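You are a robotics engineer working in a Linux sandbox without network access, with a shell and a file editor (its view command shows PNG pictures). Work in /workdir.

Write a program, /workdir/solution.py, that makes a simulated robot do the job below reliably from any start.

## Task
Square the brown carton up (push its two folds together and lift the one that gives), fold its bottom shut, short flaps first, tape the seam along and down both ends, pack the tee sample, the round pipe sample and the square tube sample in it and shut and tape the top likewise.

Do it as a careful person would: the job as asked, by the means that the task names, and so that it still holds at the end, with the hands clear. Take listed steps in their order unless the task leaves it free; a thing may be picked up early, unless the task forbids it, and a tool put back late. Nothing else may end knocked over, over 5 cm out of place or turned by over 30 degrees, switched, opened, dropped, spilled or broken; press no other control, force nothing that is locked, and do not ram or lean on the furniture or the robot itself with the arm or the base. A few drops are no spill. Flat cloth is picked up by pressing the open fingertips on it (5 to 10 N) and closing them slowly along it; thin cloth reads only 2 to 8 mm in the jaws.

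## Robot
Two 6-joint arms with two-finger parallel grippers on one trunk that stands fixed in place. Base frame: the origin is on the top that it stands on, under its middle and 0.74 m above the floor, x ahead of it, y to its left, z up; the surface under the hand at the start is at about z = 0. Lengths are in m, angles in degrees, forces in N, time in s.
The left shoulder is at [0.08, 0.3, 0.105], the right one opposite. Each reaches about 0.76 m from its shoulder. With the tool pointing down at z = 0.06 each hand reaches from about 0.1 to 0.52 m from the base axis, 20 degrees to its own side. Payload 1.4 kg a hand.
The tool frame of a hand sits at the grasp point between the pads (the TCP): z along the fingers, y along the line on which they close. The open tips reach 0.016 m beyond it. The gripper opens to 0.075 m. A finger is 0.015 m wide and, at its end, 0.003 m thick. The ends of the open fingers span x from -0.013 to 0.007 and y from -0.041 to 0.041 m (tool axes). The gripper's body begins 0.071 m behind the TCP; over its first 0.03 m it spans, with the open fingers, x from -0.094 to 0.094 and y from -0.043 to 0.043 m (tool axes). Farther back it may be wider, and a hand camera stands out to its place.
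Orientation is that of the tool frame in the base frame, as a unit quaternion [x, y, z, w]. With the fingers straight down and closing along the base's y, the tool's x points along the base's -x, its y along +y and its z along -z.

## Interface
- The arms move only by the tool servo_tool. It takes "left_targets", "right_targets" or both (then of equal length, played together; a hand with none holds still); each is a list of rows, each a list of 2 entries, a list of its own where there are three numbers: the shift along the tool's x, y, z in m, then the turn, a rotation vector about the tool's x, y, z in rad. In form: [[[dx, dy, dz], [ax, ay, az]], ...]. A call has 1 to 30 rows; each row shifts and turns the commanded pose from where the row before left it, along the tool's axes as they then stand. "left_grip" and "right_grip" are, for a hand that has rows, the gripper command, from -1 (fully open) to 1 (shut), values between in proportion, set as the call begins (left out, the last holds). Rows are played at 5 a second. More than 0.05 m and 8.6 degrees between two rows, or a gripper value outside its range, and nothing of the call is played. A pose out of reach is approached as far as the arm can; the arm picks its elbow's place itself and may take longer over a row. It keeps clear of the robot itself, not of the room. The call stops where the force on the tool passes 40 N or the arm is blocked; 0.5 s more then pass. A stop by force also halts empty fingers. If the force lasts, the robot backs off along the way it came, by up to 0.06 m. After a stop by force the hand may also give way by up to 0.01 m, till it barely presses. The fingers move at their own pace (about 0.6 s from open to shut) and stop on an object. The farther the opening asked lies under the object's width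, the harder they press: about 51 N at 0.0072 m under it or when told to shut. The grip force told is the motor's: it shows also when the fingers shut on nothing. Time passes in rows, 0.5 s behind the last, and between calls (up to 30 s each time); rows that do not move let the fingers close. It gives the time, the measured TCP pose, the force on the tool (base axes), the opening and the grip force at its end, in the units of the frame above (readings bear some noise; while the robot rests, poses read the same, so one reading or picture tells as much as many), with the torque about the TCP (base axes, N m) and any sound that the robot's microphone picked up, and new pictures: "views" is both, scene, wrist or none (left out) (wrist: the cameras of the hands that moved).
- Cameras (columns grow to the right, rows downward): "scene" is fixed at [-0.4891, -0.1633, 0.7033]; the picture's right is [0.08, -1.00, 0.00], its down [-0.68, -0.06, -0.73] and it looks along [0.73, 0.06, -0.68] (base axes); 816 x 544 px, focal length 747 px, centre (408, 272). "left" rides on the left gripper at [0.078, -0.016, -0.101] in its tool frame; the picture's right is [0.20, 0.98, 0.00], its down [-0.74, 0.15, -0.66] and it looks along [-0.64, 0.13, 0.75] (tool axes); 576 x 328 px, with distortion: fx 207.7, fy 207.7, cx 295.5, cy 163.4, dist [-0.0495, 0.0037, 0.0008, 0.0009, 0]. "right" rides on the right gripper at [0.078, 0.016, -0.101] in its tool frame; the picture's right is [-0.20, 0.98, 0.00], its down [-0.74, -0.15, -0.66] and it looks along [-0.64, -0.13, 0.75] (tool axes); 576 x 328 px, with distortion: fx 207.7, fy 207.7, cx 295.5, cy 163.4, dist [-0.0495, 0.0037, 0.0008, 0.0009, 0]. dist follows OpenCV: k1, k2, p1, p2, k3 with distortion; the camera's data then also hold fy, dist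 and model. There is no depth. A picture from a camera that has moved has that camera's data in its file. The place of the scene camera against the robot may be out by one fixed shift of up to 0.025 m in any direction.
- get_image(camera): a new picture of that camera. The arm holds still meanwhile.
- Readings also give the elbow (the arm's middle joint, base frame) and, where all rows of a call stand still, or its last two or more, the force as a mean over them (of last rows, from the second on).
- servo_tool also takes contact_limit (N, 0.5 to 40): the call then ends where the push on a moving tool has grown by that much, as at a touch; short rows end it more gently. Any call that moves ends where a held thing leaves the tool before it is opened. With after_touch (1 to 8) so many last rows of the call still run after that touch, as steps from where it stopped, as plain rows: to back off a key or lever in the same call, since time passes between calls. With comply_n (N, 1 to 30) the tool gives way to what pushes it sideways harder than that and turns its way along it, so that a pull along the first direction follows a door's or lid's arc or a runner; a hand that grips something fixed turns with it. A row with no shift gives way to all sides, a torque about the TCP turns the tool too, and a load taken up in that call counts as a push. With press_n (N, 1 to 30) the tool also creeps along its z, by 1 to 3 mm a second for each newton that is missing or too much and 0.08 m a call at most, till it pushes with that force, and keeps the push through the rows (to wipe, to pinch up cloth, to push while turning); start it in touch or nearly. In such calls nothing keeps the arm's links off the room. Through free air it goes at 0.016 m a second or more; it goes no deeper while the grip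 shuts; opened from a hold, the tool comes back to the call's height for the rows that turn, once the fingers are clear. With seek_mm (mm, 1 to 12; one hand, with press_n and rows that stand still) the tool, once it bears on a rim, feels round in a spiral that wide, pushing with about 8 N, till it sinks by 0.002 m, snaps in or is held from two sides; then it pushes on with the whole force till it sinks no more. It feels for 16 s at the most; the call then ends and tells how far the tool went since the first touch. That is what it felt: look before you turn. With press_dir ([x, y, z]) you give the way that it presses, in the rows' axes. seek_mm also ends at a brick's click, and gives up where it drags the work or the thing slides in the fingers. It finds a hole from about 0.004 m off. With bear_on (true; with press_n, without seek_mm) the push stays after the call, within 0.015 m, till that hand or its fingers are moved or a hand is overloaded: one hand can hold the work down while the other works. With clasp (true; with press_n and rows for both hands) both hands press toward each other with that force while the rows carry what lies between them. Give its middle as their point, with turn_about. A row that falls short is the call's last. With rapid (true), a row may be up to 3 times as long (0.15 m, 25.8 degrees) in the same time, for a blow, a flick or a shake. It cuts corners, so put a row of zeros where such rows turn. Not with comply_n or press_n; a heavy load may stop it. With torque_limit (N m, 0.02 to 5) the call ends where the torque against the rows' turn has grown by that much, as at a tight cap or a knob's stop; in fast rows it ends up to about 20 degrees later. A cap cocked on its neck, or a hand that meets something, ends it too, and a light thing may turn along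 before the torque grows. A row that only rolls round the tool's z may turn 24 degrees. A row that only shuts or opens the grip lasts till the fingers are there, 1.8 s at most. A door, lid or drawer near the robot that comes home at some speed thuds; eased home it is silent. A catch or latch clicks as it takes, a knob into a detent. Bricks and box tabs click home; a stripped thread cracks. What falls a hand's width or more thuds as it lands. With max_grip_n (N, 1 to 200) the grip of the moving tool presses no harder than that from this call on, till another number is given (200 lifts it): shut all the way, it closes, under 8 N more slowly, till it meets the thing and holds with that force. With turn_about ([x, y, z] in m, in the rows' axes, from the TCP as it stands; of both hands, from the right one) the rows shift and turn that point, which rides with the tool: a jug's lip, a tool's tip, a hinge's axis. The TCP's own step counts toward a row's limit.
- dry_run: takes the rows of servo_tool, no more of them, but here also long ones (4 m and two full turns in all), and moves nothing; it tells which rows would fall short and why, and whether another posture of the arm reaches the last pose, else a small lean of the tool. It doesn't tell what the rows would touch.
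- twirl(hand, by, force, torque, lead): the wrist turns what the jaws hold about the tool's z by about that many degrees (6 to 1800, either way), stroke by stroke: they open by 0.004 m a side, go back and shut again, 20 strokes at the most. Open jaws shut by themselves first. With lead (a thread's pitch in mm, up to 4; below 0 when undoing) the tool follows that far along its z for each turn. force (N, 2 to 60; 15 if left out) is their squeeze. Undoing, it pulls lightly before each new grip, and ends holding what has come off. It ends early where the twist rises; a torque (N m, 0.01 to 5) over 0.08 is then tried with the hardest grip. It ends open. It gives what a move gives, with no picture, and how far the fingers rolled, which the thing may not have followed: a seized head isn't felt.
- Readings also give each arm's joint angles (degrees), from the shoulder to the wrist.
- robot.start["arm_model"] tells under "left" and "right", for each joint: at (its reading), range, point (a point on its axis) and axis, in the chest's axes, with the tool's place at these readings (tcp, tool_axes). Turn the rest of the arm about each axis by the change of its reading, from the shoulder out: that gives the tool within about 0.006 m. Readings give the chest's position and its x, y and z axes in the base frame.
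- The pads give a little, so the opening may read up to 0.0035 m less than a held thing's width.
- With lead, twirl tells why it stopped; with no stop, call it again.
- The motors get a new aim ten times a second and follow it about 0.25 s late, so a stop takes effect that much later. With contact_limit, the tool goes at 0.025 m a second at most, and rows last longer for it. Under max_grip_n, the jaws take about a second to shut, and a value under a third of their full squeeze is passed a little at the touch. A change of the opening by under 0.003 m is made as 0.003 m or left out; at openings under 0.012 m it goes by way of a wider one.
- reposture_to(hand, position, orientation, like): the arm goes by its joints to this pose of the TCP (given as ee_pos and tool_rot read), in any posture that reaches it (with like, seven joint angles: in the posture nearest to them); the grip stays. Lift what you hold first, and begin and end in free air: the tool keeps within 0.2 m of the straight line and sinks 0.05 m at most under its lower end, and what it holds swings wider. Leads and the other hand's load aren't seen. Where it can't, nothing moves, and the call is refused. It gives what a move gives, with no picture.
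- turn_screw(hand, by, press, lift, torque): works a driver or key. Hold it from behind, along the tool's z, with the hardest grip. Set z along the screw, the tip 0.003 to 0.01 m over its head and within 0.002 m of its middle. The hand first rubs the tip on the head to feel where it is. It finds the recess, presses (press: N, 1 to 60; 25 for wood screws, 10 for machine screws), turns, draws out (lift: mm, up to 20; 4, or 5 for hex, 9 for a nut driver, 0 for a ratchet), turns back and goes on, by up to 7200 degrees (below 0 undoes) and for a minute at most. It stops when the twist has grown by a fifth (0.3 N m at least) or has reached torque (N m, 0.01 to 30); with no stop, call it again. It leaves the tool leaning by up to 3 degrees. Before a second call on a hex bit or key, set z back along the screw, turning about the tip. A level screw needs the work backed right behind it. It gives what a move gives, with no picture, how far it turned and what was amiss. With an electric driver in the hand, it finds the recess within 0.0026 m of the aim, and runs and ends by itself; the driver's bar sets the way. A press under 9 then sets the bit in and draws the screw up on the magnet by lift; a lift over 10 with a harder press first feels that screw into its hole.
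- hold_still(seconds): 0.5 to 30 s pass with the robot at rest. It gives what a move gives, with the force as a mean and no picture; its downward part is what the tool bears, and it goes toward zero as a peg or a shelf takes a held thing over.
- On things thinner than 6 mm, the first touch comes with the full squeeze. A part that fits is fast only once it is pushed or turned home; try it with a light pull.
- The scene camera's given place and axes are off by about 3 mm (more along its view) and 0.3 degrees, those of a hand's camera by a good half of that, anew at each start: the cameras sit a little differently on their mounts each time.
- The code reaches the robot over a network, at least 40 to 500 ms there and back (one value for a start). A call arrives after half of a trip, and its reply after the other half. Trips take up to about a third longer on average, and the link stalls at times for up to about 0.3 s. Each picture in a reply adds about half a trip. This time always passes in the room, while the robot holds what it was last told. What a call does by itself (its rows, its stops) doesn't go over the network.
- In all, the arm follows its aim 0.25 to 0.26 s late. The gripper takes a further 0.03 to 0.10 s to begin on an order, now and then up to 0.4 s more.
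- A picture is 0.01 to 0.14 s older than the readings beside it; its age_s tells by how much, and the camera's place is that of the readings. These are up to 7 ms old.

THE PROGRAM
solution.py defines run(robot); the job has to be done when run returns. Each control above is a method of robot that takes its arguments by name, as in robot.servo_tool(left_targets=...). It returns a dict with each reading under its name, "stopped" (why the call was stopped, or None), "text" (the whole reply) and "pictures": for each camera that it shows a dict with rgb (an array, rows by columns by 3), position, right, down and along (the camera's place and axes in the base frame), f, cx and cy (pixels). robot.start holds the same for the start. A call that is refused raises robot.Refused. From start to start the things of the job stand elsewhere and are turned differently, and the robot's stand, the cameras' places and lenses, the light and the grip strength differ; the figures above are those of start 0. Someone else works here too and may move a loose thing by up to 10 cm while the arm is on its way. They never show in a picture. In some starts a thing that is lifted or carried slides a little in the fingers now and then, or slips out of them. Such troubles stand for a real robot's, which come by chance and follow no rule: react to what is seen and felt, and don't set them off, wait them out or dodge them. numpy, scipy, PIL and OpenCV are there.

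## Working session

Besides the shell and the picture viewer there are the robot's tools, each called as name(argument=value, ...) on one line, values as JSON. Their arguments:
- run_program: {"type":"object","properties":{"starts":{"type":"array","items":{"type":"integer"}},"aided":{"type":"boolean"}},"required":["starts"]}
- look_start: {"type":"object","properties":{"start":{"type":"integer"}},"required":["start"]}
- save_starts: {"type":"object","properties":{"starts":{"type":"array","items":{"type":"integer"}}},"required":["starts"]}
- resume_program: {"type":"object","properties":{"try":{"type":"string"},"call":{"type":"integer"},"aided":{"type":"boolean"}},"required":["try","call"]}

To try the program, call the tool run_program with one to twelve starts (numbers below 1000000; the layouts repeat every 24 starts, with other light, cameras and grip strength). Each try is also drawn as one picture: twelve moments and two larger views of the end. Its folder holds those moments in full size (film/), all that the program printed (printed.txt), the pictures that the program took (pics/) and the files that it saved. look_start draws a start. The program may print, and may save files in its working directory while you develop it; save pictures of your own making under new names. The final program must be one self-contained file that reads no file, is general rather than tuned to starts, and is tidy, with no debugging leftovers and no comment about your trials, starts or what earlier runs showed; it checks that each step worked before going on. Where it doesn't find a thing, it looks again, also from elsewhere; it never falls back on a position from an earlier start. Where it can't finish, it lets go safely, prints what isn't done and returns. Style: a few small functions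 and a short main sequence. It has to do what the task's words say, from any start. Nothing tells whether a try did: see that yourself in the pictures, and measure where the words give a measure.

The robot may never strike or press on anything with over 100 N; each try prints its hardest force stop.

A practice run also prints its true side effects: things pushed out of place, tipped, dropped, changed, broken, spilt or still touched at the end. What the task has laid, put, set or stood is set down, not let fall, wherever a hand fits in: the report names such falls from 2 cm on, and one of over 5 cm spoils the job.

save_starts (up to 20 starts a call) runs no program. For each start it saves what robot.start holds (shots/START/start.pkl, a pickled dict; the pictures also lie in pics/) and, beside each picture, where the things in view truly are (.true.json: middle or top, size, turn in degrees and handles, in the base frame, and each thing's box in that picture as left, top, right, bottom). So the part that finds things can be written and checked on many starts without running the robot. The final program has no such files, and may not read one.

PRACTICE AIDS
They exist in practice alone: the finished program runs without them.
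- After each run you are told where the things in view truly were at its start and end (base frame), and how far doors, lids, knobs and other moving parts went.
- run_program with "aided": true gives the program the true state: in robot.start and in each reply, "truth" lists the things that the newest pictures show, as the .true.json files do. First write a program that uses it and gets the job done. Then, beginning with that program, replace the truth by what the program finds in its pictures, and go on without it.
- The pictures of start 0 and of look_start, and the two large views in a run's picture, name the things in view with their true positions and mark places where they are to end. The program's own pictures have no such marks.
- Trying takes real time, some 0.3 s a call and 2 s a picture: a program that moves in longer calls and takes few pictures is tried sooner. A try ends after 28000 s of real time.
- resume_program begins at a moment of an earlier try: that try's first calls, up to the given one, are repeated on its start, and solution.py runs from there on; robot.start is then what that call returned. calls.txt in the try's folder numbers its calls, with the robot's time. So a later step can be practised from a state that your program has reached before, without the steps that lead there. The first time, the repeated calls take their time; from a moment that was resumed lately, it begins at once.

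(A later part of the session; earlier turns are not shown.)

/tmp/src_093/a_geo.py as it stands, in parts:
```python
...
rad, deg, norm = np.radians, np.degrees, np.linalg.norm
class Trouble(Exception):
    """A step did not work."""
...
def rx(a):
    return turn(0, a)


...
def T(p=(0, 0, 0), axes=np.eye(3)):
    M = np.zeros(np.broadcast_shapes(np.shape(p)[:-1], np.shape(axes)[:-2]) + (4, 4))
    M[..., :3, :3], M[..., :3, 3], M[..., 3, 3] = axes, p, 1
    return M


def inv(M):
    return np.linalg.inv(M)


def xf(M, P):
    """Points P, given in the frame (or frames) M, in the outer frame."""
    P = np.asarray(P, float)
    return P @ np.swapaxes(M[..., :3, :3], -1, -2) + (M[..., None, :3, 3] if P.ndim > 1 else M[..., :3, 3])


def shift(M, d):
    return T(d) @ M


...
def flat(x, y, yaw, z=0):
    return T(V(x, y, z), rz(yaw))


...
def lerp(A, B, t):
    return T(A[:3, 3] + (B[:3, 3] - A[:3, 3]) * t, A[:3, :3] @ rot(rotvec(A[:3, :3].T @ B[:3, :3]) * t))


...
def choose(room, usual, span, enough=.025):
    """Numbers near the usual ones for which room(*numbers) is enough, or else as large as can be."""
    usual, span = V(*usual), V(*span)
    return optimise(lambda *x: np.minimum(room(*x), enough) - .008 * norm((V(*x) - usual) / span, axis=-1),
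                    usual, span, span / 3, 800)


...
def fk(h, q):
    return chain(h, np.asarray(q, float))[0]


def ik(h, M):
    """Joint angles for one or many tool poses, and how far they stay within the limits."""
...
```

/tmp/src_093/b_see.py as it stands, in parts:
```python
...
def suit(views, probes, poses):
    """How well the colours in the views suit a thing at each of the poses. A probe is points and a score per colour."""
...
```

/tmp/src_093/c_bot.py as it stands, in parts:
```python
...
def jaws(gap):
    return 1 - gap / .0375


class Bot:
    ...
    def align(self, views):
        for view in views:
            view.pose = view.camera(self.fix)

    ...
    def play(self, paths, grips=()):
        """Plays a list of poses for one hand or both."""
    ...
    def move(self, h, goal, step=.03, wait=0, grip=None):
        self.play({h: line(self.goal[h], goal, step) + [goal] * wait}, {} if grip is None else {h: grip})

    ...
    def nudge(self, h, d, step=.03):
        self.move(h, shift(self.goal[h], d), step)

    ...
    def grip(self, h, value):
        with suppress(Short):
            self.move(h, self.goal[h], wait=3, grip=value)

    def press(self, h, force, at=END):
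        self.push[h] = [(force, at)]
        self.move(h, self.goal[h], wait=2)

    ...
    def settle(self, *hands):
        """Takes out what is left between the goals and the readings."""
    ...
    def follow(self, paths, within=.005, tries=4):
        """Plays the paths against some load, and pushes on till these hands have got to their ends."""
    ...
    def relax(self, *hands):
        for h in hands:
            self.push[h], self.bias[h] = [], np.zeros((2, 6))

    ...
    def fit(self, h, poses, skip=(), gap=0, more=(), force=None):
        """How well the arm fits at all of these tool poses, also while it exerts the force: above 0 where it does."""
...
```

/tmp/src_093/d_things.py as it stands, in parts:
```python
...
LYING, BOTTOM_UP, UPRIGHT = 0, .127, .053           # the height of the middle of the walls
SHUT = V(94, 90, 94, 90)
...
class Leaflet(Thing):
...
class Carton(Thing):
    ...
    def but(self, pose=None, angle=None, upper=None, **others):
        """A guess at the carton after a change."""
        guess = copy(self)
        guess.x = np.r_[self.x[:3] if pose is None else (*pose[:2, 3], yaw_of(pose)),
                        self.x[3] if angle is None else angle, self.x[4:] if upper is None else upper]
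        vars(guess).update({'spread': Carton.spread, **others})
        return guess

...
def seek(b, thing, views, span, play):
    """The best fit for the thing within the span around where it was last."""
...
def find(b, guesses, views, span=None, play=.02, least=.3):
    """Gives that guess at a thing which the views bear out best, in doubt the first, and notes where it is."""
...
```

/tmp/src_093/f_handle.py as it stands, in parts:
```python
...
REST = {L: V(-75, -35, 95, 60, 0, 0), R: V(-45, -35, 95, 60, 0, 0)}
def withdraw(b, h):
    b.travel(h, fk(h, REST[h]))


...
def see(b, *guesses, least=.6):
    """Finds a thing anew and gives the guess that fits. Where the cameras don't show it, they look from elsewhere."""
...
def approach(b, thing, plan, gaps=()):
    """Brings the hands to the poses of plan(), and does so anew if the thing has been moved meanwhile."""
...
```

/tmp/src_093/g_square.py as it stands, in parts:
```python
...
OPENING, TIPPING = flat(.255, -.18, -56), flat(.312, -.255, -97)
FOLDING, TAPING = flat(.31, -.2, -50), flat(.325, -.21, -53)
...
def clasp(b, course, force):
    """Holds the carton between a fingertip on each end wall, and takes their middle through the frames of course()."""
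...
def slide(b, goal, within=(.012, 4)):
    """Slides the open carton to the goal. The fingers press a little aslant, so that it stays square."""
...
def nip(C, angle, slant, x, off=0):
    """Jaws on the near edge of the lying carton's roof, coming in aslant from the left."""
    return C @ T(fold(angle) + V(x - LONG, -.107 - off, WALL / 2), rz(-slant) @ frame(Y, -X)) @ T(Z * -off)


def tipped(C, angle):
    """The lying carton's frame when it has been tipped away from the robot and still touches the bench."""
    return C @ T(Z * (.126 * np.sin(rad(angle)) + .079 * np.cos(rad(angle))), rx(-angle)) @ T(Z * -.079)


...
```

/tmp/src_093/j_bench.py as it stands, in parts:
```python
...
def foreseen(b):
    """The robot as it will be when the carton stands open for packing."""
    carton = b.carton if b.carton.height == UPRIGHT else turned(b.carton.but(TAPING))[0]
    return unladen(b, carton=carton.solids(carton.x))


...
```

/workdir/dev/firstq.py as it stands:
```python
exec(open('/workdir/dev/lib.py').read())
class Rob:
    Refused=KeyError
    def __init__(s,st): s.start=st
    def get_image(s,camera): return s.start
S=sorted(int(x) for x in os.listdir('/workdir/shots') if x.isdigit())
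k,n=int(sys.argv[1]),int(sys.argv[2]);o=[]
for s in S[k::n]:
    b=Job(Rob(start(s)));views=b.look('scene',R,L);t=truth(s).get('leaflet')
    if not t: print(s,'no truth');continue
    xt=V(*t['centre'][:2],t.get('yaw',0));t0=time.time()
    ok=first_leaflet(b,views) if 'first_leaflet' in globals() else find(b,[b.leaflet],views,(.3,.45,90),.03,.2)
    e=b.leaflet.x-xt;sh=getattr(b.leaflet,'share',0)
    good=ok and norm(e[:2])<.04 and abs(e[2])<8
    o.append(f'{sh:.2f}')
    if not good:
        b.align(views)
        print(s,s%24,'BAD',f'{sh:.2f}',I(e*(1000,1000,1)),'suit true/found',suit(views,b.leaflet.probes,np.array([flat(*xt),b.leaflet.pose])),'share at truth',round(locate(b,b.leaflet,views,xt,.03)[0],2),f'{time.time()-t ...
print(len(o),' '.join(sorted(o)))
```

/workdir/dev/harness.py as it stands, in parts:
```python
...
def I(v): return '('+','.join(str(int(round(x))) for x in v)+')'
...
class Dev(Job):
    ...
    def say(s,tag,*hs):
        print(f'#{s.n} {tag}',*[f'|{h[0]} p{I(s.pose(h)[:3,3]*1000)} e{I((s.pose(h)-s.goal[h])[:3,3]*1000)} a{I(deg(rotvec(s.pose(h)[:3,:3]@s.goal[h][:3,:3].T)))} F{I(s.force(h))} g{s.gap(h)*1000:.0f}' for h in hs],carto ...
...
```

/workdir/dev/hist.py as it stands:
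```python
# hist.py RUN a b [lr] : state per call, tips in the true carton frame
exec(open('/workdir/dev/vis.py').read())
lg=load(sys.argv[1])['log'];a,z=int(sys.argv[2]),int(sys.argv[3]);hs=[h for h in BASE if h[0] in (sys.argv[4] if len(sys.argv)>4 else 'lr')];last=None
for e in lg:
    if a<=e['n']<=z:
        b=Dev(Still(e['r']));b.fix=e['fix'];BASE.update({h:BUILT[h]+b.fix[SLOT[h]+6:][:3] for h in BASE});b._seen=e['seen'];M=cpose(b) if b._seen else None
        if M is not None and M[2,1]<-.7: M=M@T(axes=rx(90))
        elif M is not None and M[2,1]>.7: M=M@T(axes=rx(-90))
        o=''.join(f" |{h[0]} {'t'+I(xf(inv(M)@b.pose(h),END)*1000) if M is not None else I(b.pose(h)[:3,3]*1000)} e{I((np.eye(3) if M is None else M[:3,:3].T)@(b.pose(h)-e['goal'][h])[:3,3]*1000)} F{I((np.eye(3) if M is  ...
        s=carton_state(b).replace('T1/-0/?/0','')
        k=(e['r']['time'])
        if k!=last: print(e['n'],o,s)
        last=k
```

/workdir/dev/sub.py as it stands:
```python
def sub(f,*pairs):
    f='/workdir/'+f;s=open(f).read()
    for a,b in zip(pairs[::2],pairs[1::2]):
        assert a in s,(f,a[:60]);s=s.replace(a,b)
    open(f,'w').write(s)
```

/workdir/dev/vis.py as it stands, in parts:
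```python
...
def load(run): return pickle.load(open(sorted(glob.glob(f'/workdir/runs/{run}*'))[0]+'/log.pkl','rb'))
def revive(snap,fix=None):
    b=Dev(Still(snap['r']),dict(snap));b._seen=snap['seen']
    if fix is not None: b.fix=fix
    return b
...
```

```bash
cd /workdir && cat > /tmp/fl.py <<'E'
def first_leaflet(b,views):
    guesses=[Leaflet(x,y,-60) for x in (.33,.57) for y in (-.35,-.2,-.05,.1,.25)]
    t=find(b,guesses,views,(.15,.09,90),.03,.2)
    if t: b.leaflet=t
    return t
E
sed -i 's/^class Rob:/if len(sys.argv)>3: exec(open(sys.argv[3]).read())\nclass Rob:/' dev/firstq.py
time (OMP_NUM_THREADS=1 python3 dev/firstq.py 0 2 /tmp/fl.py > /tmp/f0.txt 2>&1 & OMP_NUM_THREADS=1 python3 dev/firstq.py 1 2 /tmp/fl.py > /tmp/f1.txt 2>&1; wait); cat /tmp/f0.txt /tmp/f1.txt
```

```text
10 no truth
14 14 BAD 0.58 (-37,55,0) suit true/found [ 0.934  -0.1876] share at truth 0.56 5.2s
25 1 BAD 0.41 (-35,366,8) suit true/found [1.8859 0.0355] share at truth 0.41 3.6s
106 no truth
137 17 BAD 0.34 (-52,61,4) suit true/found [0.3652 0.7206] share at truth 0.29 3.1s
154 no truth
49 0.34 0.41 0.47 0.48 0.48 0.49 0.49 0.49 0.50 0.51 0.51 0.51 0.52 0.52 0.53 0.54 0.55 0.56 0.57 0.57 0.58 0.58 0.58 0.58 0.60 0.60 0.60 0.60 0.61 0.61 0.61 0.61 0.61 0.62 0.62 0.63 0.64 0.66 0.66 0.66 0.67 0.69 0.69 0.69 0.70 0.70 0.71 0.76 0.77
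130 no truth
138 18 BAD 0.63 (71,-70,-1) suit true/found [1.0089 0.815 ] share at truth 0.6 2.9s
50 0.35 0.43 0.46 0.46 0.47 0.48 0.49 0.50 0.50 0.51 0.51 0.51 0.51 0.51 0.51 0.52 0.52 0.53 0.53 0.54 0.55 0.55 0.56 0.58 0.59 0.59 0.59 0.60 0.62 0.62 0.62 0.62 0.63 0.63 0.63 0.64 0.64 0.65 0.66 0.66 0.67 0.68 0.68 0.69 0.69 0.69 0.70 0.72 0.73 0.74
real	4m10.380s
user	7m59.236s
sys	0m0.831s
```

```bash
cd /workdir && cat > /tmp/fl2.py <<'E'
def first_leaflet(b,views):
    guesses=[Leaflet(x,y,-60) for x in (.33,.57) for y in (-.35,-.2,-.05,.1,.25)]
    fits=[seek(b,g,views,(.15,.09,90),.03) for g in guesses]
    b.align(views)
    su=suit(views,b.leaflet.probes,np.array([flat(*f[1]) for f in fits]))
    pickle.dump((s,xt,[(f[0],f[1],u) for f,u in zip(fits,su)]),open(f'/tmp/fl_{s}.pkl','wb'))
    b.leaflet.x=xt;b.leaflet.share=1
    return True
E
(OMP_NUM_THREADS=1 python3 dev/firstq.py 0 2 /tmp/fl2.py > /tmp/f0.txt 2>&1 & OMP_NUM_THREADS=1 python3 dev/firstq.py 1 2 /tmp/fl2.py > /tmp/f1.txt 2>&1 &) ; sed -n 181,288p src/a_geo.py; cat dev/sub.py
```

```text
def pointing(head, pitch, roll=0):
    """Axes of a tool that points toward head and down by pitch; unrolled, its camera is underneath."""
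    return rz(head) @ ry(pitch) @ rx(roll) @ FLANGE


def tip(S, p, *angles):
    """The tool pose that has the fingers' end at p, pointing so, in the frame S."""
    return S @ T(p, pointing(*angles)) @ TIP


def chain(h, q):
    """Tool pose and shoulder, elbow and the two wrist points, for one or many sets of joint angles."""
    q1, q2, q3, q4, q5, q6 = np.moveaxis(q, -1, 0)
    A = rz(q1)
    B = A @ ry(q2 + q3 + q4 - 90)
    s = BASE[h] + A[..., 0] * .02
    e = s + (A @ ry(q2))[..., 2] * UPPER
    w = e + (A @ ry(q2 + q3 - BEND))[..., 2] * FORE
    c = w + B[..., 0] * LINK
    axes = B @ rz(-q5) @ rx(q6) @ FLANGE
    return T(c + axes @ REACH, axes), s, e, w, c


def fk(h, q):
    return chain(h, np.asarray(q, float))[0]


def ik(h, M):
    """Joint angles for one or many tool poses, and how far they stay within the limits."""
    M = np.asarray(M)
    c = M[..., :3, 3] - M[..., :3, :3] @ REACH - BASE[h]
    q1 = deg(np.arctan2(c[..., 1], c[..., 0]))
    A = rz(-q1) @ M[..., :3, :3] @ FLANGE.T
    q5 = -deg(np.arcsin(np.clip(A[..., 1, 0], -1, 1)))
    pitch = wrap(deg(np.arctan2(-A[..., 2, 0], A[..., 0, 0])) - 60) + 60
    A = rz(q5) @ ry(-pitch) @ A
    radius = np.hypot(c[..., 0], c[..., 1])
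    out = radius - .02 - LINK * np.cos(rad(pitch))
    up = c[..., 2] + LINK * np.sin(rad(pitch))
    span = np.hypot(out, up)
    g = np.arccos(np.clip((span ** 2 - UPPER ** 2 - FORE ** 2) / (2 * UPPER * FORE), -1, 1))
    q2 = deg(np.arctan2(out, up) - np.arctan2(FORE * np.sin(g), UPPER + FORE * np.cos(g)))
    q3 = deg(g) + BEND
    q = np.stack([q1, q2, q3, pitch + 90 - q2 - q3, q5, deg(np.arctan2(A[..., 2, 1], A[..., 1, 1]))], -1)
    return q, np.min([np.minimum(q - LO[h], HI[h] - q).min(-1), (UPPER + FORE - span) * 1000, (radius - .05) * 400], 0)


def jacobian(h, q):
    M, s, e, w, c = chain(h, q)
    side = rz(q[..., 0])[..., 1]
    axes, points = (np.stack(np.broadcast_arrays(*rows), -1) for rows in (
        (Z, side, side, side, np.cross(side, c - w) / LINK, M[..., :3, 2]), (BASE[h], s, e, w, c, c)))
    return np.concatenate([np.cross(axes, M[..., :3, 3:] - points, axis=-2), axes], -2)


def lead(h, q, force, at=END):
    """By how much the joints must be aimed beyond q to exert the force at this point of the tool."""
    force, arm = np.broadcast_arrays(force, fk(h, q)[..., :3, :3] @ at)
    wrench = np.concatenate([force, np.cross(arm, force)], -1)
    return deg((wrench[..., None] * jacobian(h, q)).sum(-2) / STIFF)


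def slack(q):
    """How far friction leaves each joint behind its aim. It grows with the weight that the joint bears."""
    out = np.sin(rad(np.cumsum(q[..., 1:4], -1) - (0, BEND, 0)))
    borne = abs(out @ [(0, 1, 0, 0, 0, 0), (0, .53, .65, 0, 0, 0), (0, .15, .2, .45, 0, 0)])
    return V(.36, .2, .3, .85, .82, .8) + borne


def joint_line(h, a, b, pace):
    """Tool poses along a straight line of the joints."""
    probe = fk(h, np.linspace(a, b, 21))
    n = 20 / pace * max(max(d / .04, t / 7.5) for d, t in map(dist, probe, probe[1:]))
    return list(fk(h, np.linspace(a, b, int(n) + 3))[1:])


def hand_balls(h, gap):
    """Centres and radii of balls that fill the hand, the two fingertips first."""
    g, k = gap / 2, .016 if h == R else -.016
    half = [(0, g, .004, .011), (-.018, g + .005, -.04, .026), (-.06, .025, -.074, .035)]
    return np.array([(x, y * side, z, r) for x, y, z, r in half for side in (1, -1)]
                    + [(.08, k, -.11, .024), (.03, 0, -.1, .02), (-.044, 0, -.14, .04)])


def skim(h, axes, normal):
    """By how many degrees the shut hand stands off a face with this normal that its fingertips touch."""
    k = .016 if h == R else -.016
    corners = np.vstack([grid([.007, -.06], [-.027, .027], [-.052]), grid([-.094], [-.043, .043], [-.065]),
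                         grid([.1], [k - .022, k + .022], [-.1])]) - END
    return deg(np.arcsin(((corners / norm(corners, axis=1)[:, None]) @ np.swapaxes(axes, -1, -2) @ normal).min(-1)))


def arm_balls(h, q, hand):
    """Centres and radii of balls that fill the hand (first) and the arm, with shoulder and elbow."""
    M, s, e, w, c = chain(h, q)
    links = [c, w] + [e + (w - e) * t for t in np.arange(0, 1, .17)] + [s + (e - s) * t for t in (.3, .58, .85)]
    P = np.concatenate([xf(M, hand[:, :3]), np.stack(links, -2)], -2)
    return P, np.r_[hand[:, 3], .042, .042, .058, .046, [.035] * 4, .038, .046, .056], s, e


def stand():
    """Ends and radii of the camera post and of the feet of the arms."""
    return {'foot': (0 * Z, .055 * Z, .048), 'pole': (.1 * Z, V(-.195, 0, .6), .035),
            **{h: (p - .105 * Z, p - .015 * Z, .065) for h, p in BASE.items()}}


def off_stand(P, radii):
    return {k: to_segment(P, a, b) - r - radii for k, (a, b, r) in stand().items()}
def sub(f,*pairs):
    f='/workdir/'+f;s=open(f).read()
    for a,b in zip(pairs[::2],pairs[1::2]):
        assert a in s,(f,a[:60]);s=s.replace(a,b)
    open(f,'w').write(s)
```

```bash
cd /workdir && python3 - <<'E'
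exec(open('dev/sub.py').read())
s=open('src/g_square.py').read()
i=s.index('def tipped(')
s=s[:i]+'''def tipped(C, angle, height):
    """The frame of the lying carton when it is tipped away from the robot, to stand with its middle at this height."""
    return C @ T(Z * (height * np.sin(rad(angle)) + .079 * np.cos(rad(angle))), rx(-angle)) @ T(Z * -.079)


def tipping(start, goal, height, angles):
    return [shift(tipped(lerp(start, goal, (a / 90) ** 2), a, height), Z * min(a / 1500, .009)) for a in angles]


def nip_room(b, way, slant, x):
    poses = [nip(way[0], 90, slant, x, .028)] + [nip(C, 90, slant, x) for C in way]
    corner = xf(inv(nip(T(), 90, slant, x)), (-.112, -.1215, .156))[..., 0]
    return np.minimum(b.fit(L, poses, ['carton'], .04), corner - .001)


def stand_up(b, goal, height):
    """Takes the lying carton by its near flap and stands it at the goal. One that is not yet taped is set square."""
    def plan():
        way = tipping(b.carton.pose, goal, height, (0, 30, 65, 90))
        grasp[:] = choose(lambda *x: nip_room(b, way, *x), (58, -.04), (20, .06), .02)
        print('#nip', I(grasp * (1, 1000)), round(float(nip_room(b, way, *grasp)), 3))
        return {L: nip(b.carton.pose, b.carton.x[3], *grasp, .03)}

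    grasp = np.zeros(2)
    withdraw(b, R)
    approach(b, b.carton, plan, {L: .04})
    c = b.carton
    b.move(L, plan()[L])
    b.settle(L)
    b.move(L, nip(c.pose, c.x[3], *grasp), .01)
    b.settle(L)
    b.grip(L, 1)
    b.say('nip', L)
    if height == BOTTOM_UP:
        b.press(L, Z * -2.5)
        b.follow({L: [nip(c.pose, a, *grasp) for a in np.arange(c.x[3], 108, 2)]}, .01, 2)
        b.relax(L)
        b.play({L: [nip(c.pose, a, *grasp) for a in range(106, 90, -2)]})
    b.push[L] = [(Z * 1.2, Z * .09)]
    b.play({L: [nip(C, 92, *grasp) for C in tipping(c.pose, goal, height, range(2, 91, 2))]})
    b.settle(L)
    b.say('over', L)
    b.relax(L)
    b.nudge(L, Z * -.012, .003)
    b.say('down', L)
    b.grip(L, jaws(.03))
    b.move(L, nip(tipped(goal, 90, height), 92, *grasp, .03), .01)
    b.carton = see(b, c.but(goal, 88, 0 * SHUT, lower=SHUT * (height == UPRIGHT), height=height), c, c.but(goal))


def tip_up(b, goal, height):
    for _ in range(3):
        if b.carton.height == LYING:
            slide(b, TIPPING)
            stand_up(b, goal, height)
    if b.carton.height != height:
        raise Trouble('the carton does not stand')


def turn_bottom_up(b):
    tip_up(b, FOLDING, BOTTOM_UP)


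def turned(c):
    """What may become of the carton that is turned off its open top."""
    return [c.but(angle=90, upper=upper, lower=SHUT - upper, height=height)
            for upper, height in ((SHUT, LYING), (0 * SHUT, UPRIGHT), (SHUT, BOTTOM_UP))]


def turn_upright(b):
    """Lifts the carton by two points off its middle, so that it swings round, lays it down and stands it up."""
    def course():
        way = (0, .162), (0, .162), (0, .138), (-.02, .12), (-.03, .106)
        return [b.carton.pose @ T((0, -.037, .105))] + [place @ T((0, *p)) for p in way]

    place = FOLDING @ flat(-.012, .01, -8)
    for _ in range(3):
        if b.carton.height == BOTTOM_UP:
            clasp(b, course, 8)
            b.carton = see(b, *turned(b.carton.but(place)))
    tip_up(b, TAPING, UPRIGHT)
    slide(b, TAPING)
'''
open('src/g_square.py','w').write(s)
sub('src/j_bench.py',"turned(b.carton.but(TAPING))[0]","turned(b.carton.but(TAPING))[1]")
E
cat > dev/nipq.py <<'E'
exec(open('/workdir/dev/vis.py').read())
for d in sorted(x for p in sys.argv[1].split(',') for x in glob.glob('/workdir/runs/'+p+'*')):
    m=pickle.load(open(d+'/log.pkl','rb'))['marks']
    if 's5' not in m: continue
    b=revive(m['s5']);b.goal[R]=fk(R,REST[R]);o=''
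    for goal,h in((FOLDING,BOTTOM_UP),(TAPING,UPRIGHT)):
        way=tipping(TIPPING,goal,h,(0,30,65,90));g=choose(lambda *x:nip_room(b,way,*x),(58,-.04),(20,.06),.02)
        o+=f" | {I(g*(1,1000))} "+' '.join(f'{b.fit(L,[nip(C,92,*g)],["carton"],.04)*1000:.0f}' for C in tipping(TIPPING,goal,h,(0,15,30,45,60,75,90)))
    print(d[-11:],o)
print([I(ik(L,nip(C,92,*g))[0]) for C in tipping(TIPPING,goal,h,(0,30,60,90))])
E
python3 dev/nipq.py 092,093
```

```text
/092_start0  | (65,-32) 40 67 90 95 82 85 101 | (65,-32) 40 69 87 91 80 78 79
/092_start1  | (65,-35) 38 72 94 126 149 153 146 | (65,-35) 38 75 91 124 139 127 104
092_start13  | (64,-34) 41 74 84 66 62 58 73 | (64,-34) 41 77 78 63 56 46 50
092_start14  | (66,-36) 37 86 109 136 144 141 140 | (66,-36) 37 84 105 137 143 140 124
092_start17  | (64,-34) 41 61 83 117 122 125 134 | (64,-34) 41 64 80 114 122 124 126
092_start19  | (68,-35) 32 79 99 113 113 113 115 | (68,-35) 32 77 97 113 113 107 96
092_start20  | (65,-32) 41 56 77 90 73 71 71 | (65,-32) 41 59 75 85 70 62 52
092_start23  | (64,-34) 41 59 82 78 66 68 84 | (64,-34) 41 61 79 77 65 62 61
092_start28  | (65,-34) 39 67 77 65 59 58 73 | (65,-34) 39 70 70 66 57 54 54
/092_start3  | (67,-29) 36 76 92 88 77 81 99 | (67,-29) 36 79 93 84 74 73 78
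/092_start7  | (65,-33) 39 60 80 102 87 90 90 | (65,-33) 39 62 78 98 85 82 75
/092_start9  | (66,-30) 39 72 80 82 76 76 77 | (66,-30) 39 75 83 82 75 73 69
093_start25  | (65,-34) 39 71 93 126 147 153 148 | (65,-34) 39 74 90 123 141 129 105
093_start31  | (65,-33) 39 60 80 93 79 83 101 | (65,-33) 39 63 79 90 79 77 78
093_start33  | (66,-31) 39 74 84 70 56 59 63 | (66,-31) 39 75 77 66 54 50 61
093_start34  | (64,-35) 40 68 89 122 148 151 153 | (64,-35) 40 70 87 120 149 146 108
093_start35  | (66,-33) 39 78 104 126 135 137 146 | (66,-33) 39 81 99 132 135 134 108
093_start37  | (65,-33) 41 72 86 68 61 56 72 | (65,-33) 41 75 81 65 55 46 52
093_start38  | (66,-34) 37 86 109 131 128 124 135 | (66,-34) 37 83 106 131 127 123 106
093_start44  | (64,-35) 40 60 80 95 86 77 88 | (64,-35) 40 63 79 92 80 70 78
093_start52  | (65,-33) 39 66 86 73 69 63 80 | (65,-33) 39 68 80 70 68 62 67
['(-82,23,130,-63,-10,90)', '(-74,11,108,-18,-4,61)', '(-65,16,90,5,-1,32)', '(-56,13,103,-1,-3,-1)']
```

```bash
cd /workdir && cat /tmp/f0.txt /tmp/f1.txt | cut -c1-60; python3 - <<'E'
import pickle,glob,numpy as np
D=[pickle.load(open(f,'rb')) for f in glob.glob('/tmp/fl_*.pkl')];print(len(D))
for w in (0,.03,.06,.1,.15,.25):
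    bad=[]
    for s,xt,C in D:
        sh,x,u=max(C,key=lambda c:c[0]+w*c[2]);e=x-xt
        if np.hypot(*e[:2])>.04 or abs(e[2])>8: bad.append((s,int(np.hypot(*e[:2])*1000)))
    print(w,bad)
print([s for s,xt,C in D if min(np.hypot(*(c[1]-xt)[:2]) for c in C)>.04])
E
python3 dev/hist.py 093_start38 300 308 l | cut -c1-120
```

```text
65
0 [(25, 367), (14, 66)]
0.03 []
0.06 []
0.1 []
0.15 []
0.25 [(1, 380)]
[]
300  |l t(-177,-3,-37) e(1,0,1) F(0,1,3) g0 W37.8 T2/0/?/0 C(285,-222,50)(-58,0,0)
301  |l t(-176,-3,-39) e(2,0,2) F(0,1,4) g0 W37.8 T2/0/?/0 C(285,-222,50)(-58,0,0)
302  |l t(-175,-3,-41) e(3,0,4) F(1,1,5) g0 W37.4 T2/0/?/0 C(285,-222,50)(-58,0,0)
303  |l t(-176,-3,-41) e(4,0,8) F(-1,1,7) g0 W36.6 T2/0/?/0 C(286,-224,48)(-58,0,0)
304  |l t(-178,-2,-45) e(-2,2,-4) F(-3,2,10) g0 W36.6 T2/0/?/0 C(286,-224,48)(-58,0,0)
305  |l t(-178,-1,-44) e(0,1,0) F(-1,0,1) g0 W36.6 T2/0/?/0 C(286,-224,48)(-58,0,0)
306  |l t(-178,-1,-44) e(0,1,0) F(0,0,0) g0 W36.6 T2/0/?/0 C(286,-224,48)(-58,0,0)
307  |l t(-191,5,-2) e(0,1,-3) F(-1,-2,-5) g0 W36.6 T2/0/?/0 C(286,-224,48)(-58,0,0)
308  |l t(-193,5,-3) e(-2,1,-4) F(0,-2,-5) g0 W36.6 T2/0/?/0 C(286,-224,48)(-58,0,0)
```

```bash
cd /workdir && wc -l src/*.py && cat mk.sh && cat src/f_handle.py src/e_survey.py
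```

```text
   288 src/a_geo.py
   210 src/b_see.py
   344 src/c_bot.py
   218 src/d_things.py
   141 src/e_survey.py
   194 src/f_handle.py
   290 src/g_square.py
   219 src/h_flaps.py
   164 src/i_tape.py
   237 src/j_bench.py
    42 src/k_pack.py
    75 src/y_main.py
  2422 total
#!/bin/bash
# mk.sh [-r RUN MARK] files...   (RUN = prefix of run dirs; states of all its starts are embedded)
cd /workdir; cat src/[a-y]_*.py dev/harness.py > solution.py
if [ "$1" = -r ]; then python3 - "$2" "$3" >> solution.py <<'P'
import sys,glob,pickle,zlib,base64
o=[]
for d in sorted(x for p in sys.argv[1].split(',') for x in glob.glob('/workdir/runs/'+p+'*')):
    s=pickle.load(open(d+'/log.pkl','rb'))['marks'].get(sys.argv[2])
    if s: o.append(base64.b64encode(zlib.compress(pickle.dumps(s))));print(d.split('/')[-1],'call',s['n'],file=sys.stderr)
print('STATES=%r'%o)
P
shift 3; fi
cat "$@" >> solution.py; python3 -c "import ast;ast.parse(open('/workdir/solution.py').read())"


# ---------------------------------------------------------------- handling things

REST = {L: V(-75, -35, 95, 60, 0, 0), R: V(-45, -35, 95, 60, 0, 0)}


def withdraw(b, h):
    b.travel(h, fk(h, REST[h]))


def bring(b, goals, gaps=()):
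    """Takes the hands to their goals one after the other, the second first out of the way if need be."""
    for i, (h, goal) in enumerate(goals.items()):
        idle = not i and not b.push[OTHER[h]]
        gap = dict(gaps).get(h)
        if idle and b.room(h, ik(h, goal)[0], list(b.solids), tips=.03) < min(.015, b.fit(h, [goal], ['arm'], None)):
            withdraw(b, OTHER[h])
        try:
            b.travel(h, goal, gap)
        except Blocked:
            if not idle:
                raise
            withdraw(b, OTHER[h])
            b.travel(h, goal, gap)


def see(b, *guesses, least=.6):
    """Finds a thing anew and gives the guess that fits. Where the cameras don't show it, they look from elsewhere."""
    thing, views = guesses[0], b.look()
    middle, found = xf(thing.pose, Z * (.1 if thing.name == 'carton' else .02)), find(b, guesses, views, least=least)
    for i, (h, slant, roll) in enumerate(((R, .6, 0), (L, .7, 0), (R, 1, 70), (L, 1, -70), (R, .3, -70))):
        if not found and not b.push[h] + b.borne[h] and norm(middle - BASE[h]) < .85:
            b.solids[thing.name] = [part for guess in guesses for part in guess.solids(guess.x)]
            with suppress(Blocked):
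                views += glance(b, h, middle, slant, .3, roll) + b.look('scene')
                span, enough = tuple(thing.span + V(.02, .02, 3) * i), least - (least - .45) * i / 4
                found = find(b, guesses, views, span, least=enough) or find(b, guesses, views[-2:], span, least=least)
    found = found or find(b, guesses, views, least=.38)
    if not found:
        note(b, thing)
        raise Trouble(f'the {thing.name} is not to be seen')
    return found


def inspect(b, thing):
    """Finds a small thing anew from close by."""
    with suppress(Blocked):
        b.peer(R, xf(thing.pose, Z * .02), unit((thing.pose[:3, 3] - BASE[R]) * (1, 1, 0)) * .5 - Z, .24)
    see(b, thing)


def approach(b, thing, plan, gaps=()):
    """Brings the hands to the poses of plan(), and does so anew if the thing has been moved meanwhile."""
    for _ in range(4):
        before = thing.pose
        bring(b, plan(), gaps)
        in_view = find(b, [thing], b.look(), least=.5)
        if not in_view:
            see(b, thing, least=.5)
        moved, turned = dist(thing.pose, before)
        if moved < .012 and (wrap(turned, 180) ** 2 < 36 or isinstance(thing, Pipe)):
            return None if in_view else bring(b, plan(), gaps)
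    raise Trouble(f'the {thing.name} does not stay put')


def clearance(b, P, skip=()):
    """How far the points of a thing stay from the robot's stand and from other things."""
    return np.min([g.min(-1) for g in off_stand(P, .012).values()] + [outside(P, 0, b.obstacles(skip))], 0)


def backed(M, by=.03):
    """The tool pose from which to go to M."""
    return shift(M, (Z - M[..., :3, 2]) * by)


def eased(M, h=R):
    """The hand's pose M, leaning outward where its wrist would have to bend too far."""
    q = ik(h, M)[0]
    lean = rz(q[..., 0]) @ ry(-.6 * np.clip(q[..., 3] - 78, 0, 20)) @ rz(-q[..., 0])
    return T(M[..., :3, 3], lean @ M[..., :3, :3])


def unladen(b, **solids):
    """The robot as it would be with empty hands, and with these obstacles changed."""
    other = copy(b)
    other.load, other.solids = dict.fromkeys(BASE, NOTHING), {**b.solids, **solids}
    return other


def grasp_room(b, thing, M, opening, skip=()):
    return b.fit(R, [M, eased(backed(M))], (thing.name, 'arm', *skip), opening)


def best_grasp(b, thing, upright=False, skip=()):
    """How much room the right hand has to take the thing, by which grasp, and how that is varied."""
    def best(grasp):
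        def room(*x):
            return grasp_room(b, thing, thing.pose @ grasp.pose(*x), grasp.opening, skip)

        x = choose(room, grasp.usual, grasp.span, .006 if thing is b.gun else .012)
        return min(room(*x), .012) - .0001 * norm(x - grasp.usual) / 5, grasp, x

    return max(map(best, thing.grasps(upright)), key=lambda choice: choice[0])


def pick(b, thing, upright=False):
    """Takes the thing with the right hand."""
    def plan():
        choice[:] = _, grasp, x = best_grasp(b, thing, upright)
        return {R: eased(backed(thing.pose @ grasp.pose(*x)))}

    choice = []
    approach(b, thing, plan, {R: thing.grasps(upright)[0].opening})
    above, (room, grasp, x) = plan()[R], choice
    print('#grasp', thing.name, I(x * V(1000, 1, 1, 1)), round(float(room), 3))
    if room < -.008:
        raise Blocked(f'no room to take the {thing.name}')
    if dist(above, b.goal[R])[1] > 20:
        bring(b, {R: above})
    M = thing.pose @ grasp.pose(*x)
    b.move(R, lerp(M, above, .6))
    b.settle(R)
    b.move(R, M, .01)
    b.settle(R)
    b.grip(R, 1)
    b.say('grip', R)
    if abs(b.gap(R) + .001 - grasp.width) > .004:
        raise Trouble(f'the {thing.name} was missed')
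    if thing.home is None:
        thing.home = thing.x.copy()
    b.held = thing, inv(grasp.pose(*x * (1, 0, 1, 0)))
    b.load[R] = np.c_[xf(b.held[1], thing.balls[:, :3]), thing.balls[:, 3]]
    b.borne[R] = [(Z * thing.weight, b.load[R][:4, :3].mean(0) * .6 + b.held[1][:3, 3] * .4)]
    del b.solids[thing.name]
    b.move(R, above, .012)


def lower(b, M):
    """Lowers what the right hand holds till it stands, with the hand at about M."""
    b.move(R, lerp(M, eased(shift(M, Z * .06)), .33), .02)
    b.settle(R)
    b.move(R, shift(M, Z * .008), .006)
    b.borne[R] = []
    b.move(R, shift(b.touch(R, M), Z * -.001))
    b.say('set', R)


def release(b, wider):
    """Opens the right hand by so much, and notes where the thing from it is."""
    thing, hold = b.held
    pose = b.pose(R) @ hold
    thing.x = V(*pose[:2, 3], yaw_of(pose))
    b.held, b.load[R], b.borne[R] = None, NOTHING, []
    note(b, thing)
    b.grip(R, jaws(min(b.gap(R) + wider, .075)))


def put(b, pose):
    """Sets what the right hand holds down on the bench."""
    M = pose @ inv(b.held[1])
    bring(b, {R: eased(shift(M, Z * .06))})
    lower(b, M)
    release(b, .035)
    b.move(R, eased(backed(b.goal[R])), .015)


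def free_spot(b, usual, span, zone=(), need=lambda pose: 1):
    """A pose on the open bench and outside the zone where the right hand can set what it holds, and the room there."""
    def room(x, y, yaw):
        pose = flat(x, y, yaw)
        P, r = xf(pose, thing.balls[:, :3]), thing.balls[:, 3]
        inland = (b.bench[1] - P[..., :4, :] @ b.bench[0].T).min((-1, -2)) - .045
        M = pose @ inv(hold)
        return np.minimum(need(pose), np.min([inland, outside(P, r, b.obstacles()) - .01, outside(P, r, zone) + .015,
                                              grasp_room(bare, thing, M, .06), ik(R, shift(M, Z * .012))[1] / 400], 0))

    (thing, hold), bare = b.held, unladen(b)
    x = choose(room, usual, span, .012)
    print('#spot', thing.name, I(x * MM), round(float(room(*x)), 3))
    return flat(*x), room(*x)


def within(thing, zone):
    return outside(xf(thing.pose, thing.balls[:, :3]), thing.balls[:, 3], zone) < -.012


def set_aside(b, thing, zone):
    """Moves the thing out of the zone, if it lies there."""
    if within(thing, zone):
        pick(b, thing)
        place = b.pose(R) @ b.held[1]
        put(b, free_spot(b, (*place[:2, 3], yaw_of(place)), (.35, .35, 90), zone)[0])
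        see(b, thing, least=.5)


# ---------------------------------------------------------------- getting to know the bench

CELLS = grid(np.arange(-.2, 1, .005), np.arange(-1, .6, .005), [0]).reshape(-1, 240, 3)


class Job(Bot):
    """The robot together with what it knows of the things."""

    def __init__(self, robot):
        super().__init__(robot)
        self.leaflet, self.gun = Leaflet(.45, -.05, -60), Gun(.35, -.4, 0)
        self.carton, self.samples = Carton(.2, -.1, -70, 2, 0, 0, 0, 0), {}
        self.first, self.held = self.joints(L), None     # held: a thing and its pose in the right hand
        self.bare = np.zeros(CELLS.shape[:2], bool)      # the cells that were seen as bare bench


def glance(b, h, target, slant=.6, distance=.3, roll=0):
    """A picture of the target, from above and from the arm's own side."""
    b.peer(h, target, unit((target - BASE[h]) * (1, 1, 0)) * slant - Z, distance, roll)
    return b.look(h)


def chart(b, views):
    """Notes where the bench is bare, and takes its far edge behind the leaflet for a wall."""
    b.align(views)
    blue = np.max([v.at(np.subtract(*v.logs(1)[::-2]), v.pixels(CELLS)) * ~v.hidden(CELLS) for v in views], 0)
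    b.bare = blue > .19
    broad = cv2.morphologyEx(np.uint8(blue > .28), cv2.MORPH_OPEN, np.ones((9, 9))) > 0
    if broad.sum() > 400:
        normals = rz(b.leaflet.x[2] + np.arange(-25, 26))[:, :, 1]
        far = np.percentile(CELLS[broad] @ normals.T, 99.8, axis=0)
        i = np.argmin(far - normals @ b.leaflet.pose[:3, 3])
        P, r, _, _ = b.balls(L, b.joints(L))
        reached = np.r_[P @ normals[i] + r + .002, b.balls(L, b.first)[0] @ normals[i]].max()
        hull = ConvexHull(CELLS[broad, :2]).equations
        b.bench = solid(T(), np.c_[hull[:, :2], 0 * hull[:, 2]], -hull[:, 2])
        b.solids['wall'] = [solid(T(), [-normals[i]], [-max(far[i] - .037, reached)])]


def covered(view, things):
    """The pixels in which these things stand."""
    image = np.zeros(view.colour.shape, np.uint8)
    for thing in things:
        for shape, M in zip(thing.shapes, thing.poses(thing.x)):
            corners = cv2.convexHull(np.int32(view.pixels(xf(M, shape.points))))
            cv2.polylines(cv2.fillConvexPoly(image, corners, 1), [corners], True, 1, 7)
    return image > 0


def small_things(b, views):
    """Places where something as large as a sample stands on the open bench and belongs to nothing known."""
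    P = CELLS + Z * .018
    seen = np.array([~v.hidden(P) & ~v.at(covered(v, (b.leaflet, b.gun, b.carton)), v.pixels(P), True) for v in views])
    full = seen & [v.at(v.colour, v.pixels(P)) != BENCH for v in views]
    known = outside(CELLS[..., None, :] + Z * .002, .008, b.obstacles(['clutter', 'others', 'wall'])) < 0
    known |= np.min(list(off_stand(CELLS, .05).values()), 0) < 0
    known |= outside(CELLS[..., None, :], -.025, b.solids['wall']) < 0
    ring = np.float32(abs(norm(grid(*[np.arange(-14, 15)] * 2), axis=1) - 12.5) < 2).reshape(29, 29)
    rough = cv2.filter2D(np.float32(~b.bare & ~known), -1, ring / ring.sum())
    score = cv2.blur(np.float32(full.sum(0) / (seen.sum(0) + .5) * ~known), (7, 7)) - 2 * rough
    score[known | (outside(CELLS[..., None, :], 0, [b.bench]) > -.03) | (norm(CELLS - BASE[R], axis=-1) > .9)] = 0
    score[cv2.blur(np.float32(b.bare), (9, 9)) > .97] = 0
    places = []
    while score.max() > .3 and len(places) < 10:
        places.append(CELLS.reshape(-1, 3)[score.argmax()])
        score[norm(CELLS - places[-1], axis=-1) < .065] = 0
    return places


def identify(b, p, views):
    """Each kind of sample fitted to the thing at p, in the three views that show it from nearest."""
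    views = sorted(views, key=lambda view: norm(view.pose[:3, 3] - p) + view.hidden(p[None] + Z * .018)[0])[:3]
    kinds = [kind(*p[:2], 0) for kind in (Tee, Pipe, Tube)]
    for kind in kinds:
        kind.share, kind.x, _, _ = seek(b, kind, views, (.04, .04, 90), .006)
    return kinds


def match(fits):
    """The three samples that fit best, each at a place of its own."""
    choices = [trio for trio in product(*zip(*fits))
               if all(norm(s.x[:2] - t.x[:2]) > .035 for s, t in combinations(trio, 2))]
    return max(choices, key=lambda trio: sum(sample.share for sample in trio), default=[])


def find_samples(b, views):
    """Looks closely at each small thing on the bench, till the three samples are known."""
    def sure(least):
        return sum(sample.share > least for sample in match(fits)) == 3

    tried, fits = [], []
    for spot in ((.6, -.25), (.45, -.55), (.65, -.45), (.35, -.15), (.25, -.6)):
        with suppress(Blocked):
            views = views + glance(b, R, V(*spot, 0), .5)
        chart(b, views)
        for p in small_things(b, views):
            if not sure(.62) and all(norm(p - q) > .03 for q in tried):
                tried.append(p)
                with suppress(Blocked):
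                    views = views + glance(b, R, p + Z * .02, .5, .22)
                fits.append(identify(b, p, views))
        if sure(.55):
            break
    for sample in match(fits):
        if sample.share > .45:
            b.samples[sample.name] = sample
            note(b, sample)
    b.solids['others'] = [box(T(p), (-.03, -.03, 0), (.03, .03, .03)) for p in small_things(b, views)
                          if outside(p[None] + Z * .002, .05, b.obstacles(['clutter'])) > 0]


def survey(b):
    """Finds the things, and from their pictures learns how far the robot's readings are off."""
    b.solids, b.samples, views = {}, {}, b.look('scene', R, L)
    if not find(b, [b.leaflet], views, (.3, .45, 90), .03, .2):
        raise Trouble('the leaflet is not to be seen')
    chart(b, views)
    b.solids.update(clutter=[solid(T(), [Z], [.06])], leaflet=Thing.solids(b.leaflet, b.leaflet.x))
    for h in BASE:
        b.travel(h, fk(h, np.r_[b.joints(h)[0], -22, 88, 75, 0, 0]))
    b.solids['clutter'] += [(N, d + .015) for N, d in b.leaflet.solids(b.leaflet.x)]
    views += glance(b, L, V(.2, 0, 0)) + glance(b, R, V(.3, -.25, 0), .2) + b.look('scene')
    find(b, [b.carton], views, (.3, .35, 90), .1)
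    find(b, [b.leaflet], views, (.1, .1, 20), .03)
    middle = xf(b.carton.pose, X * .075)
    for slant, roll in ((.8, -70), (.5, 70)):
        views += glance(b, L, middle, slant, .3, roll) + glance(b, R, middle + X * .08, slant - .3, .3, roll)
    views += glance(b, R, V(.4, -.5, 0))
    b.correct(0 * DOUBT, b.prior)                        # the close views tell more than the far ones did
    if not find(b, [b.carton], views[6:], (.3, .35, 90), .04, .7):
        raise Trouble('the carton is not to be seen')
    find(b, [b.carton], views[3:6], (.02, .02, 4), .03, .7)
    find(b, [b.gun], views, (.35, .4, 180))
    find(b, [b.leaflet], views[3:], (.1, .1, 20))
    find_samples(b, views)
    del b.solids['clutter']
    missing = {kind.name for kind in (Carton, Gun, Tee, Pipe, Tube)} - set(b.solids)
    if missing:
        raise Trouble('not found: ' + ', '.join(sorted(missing)))
```

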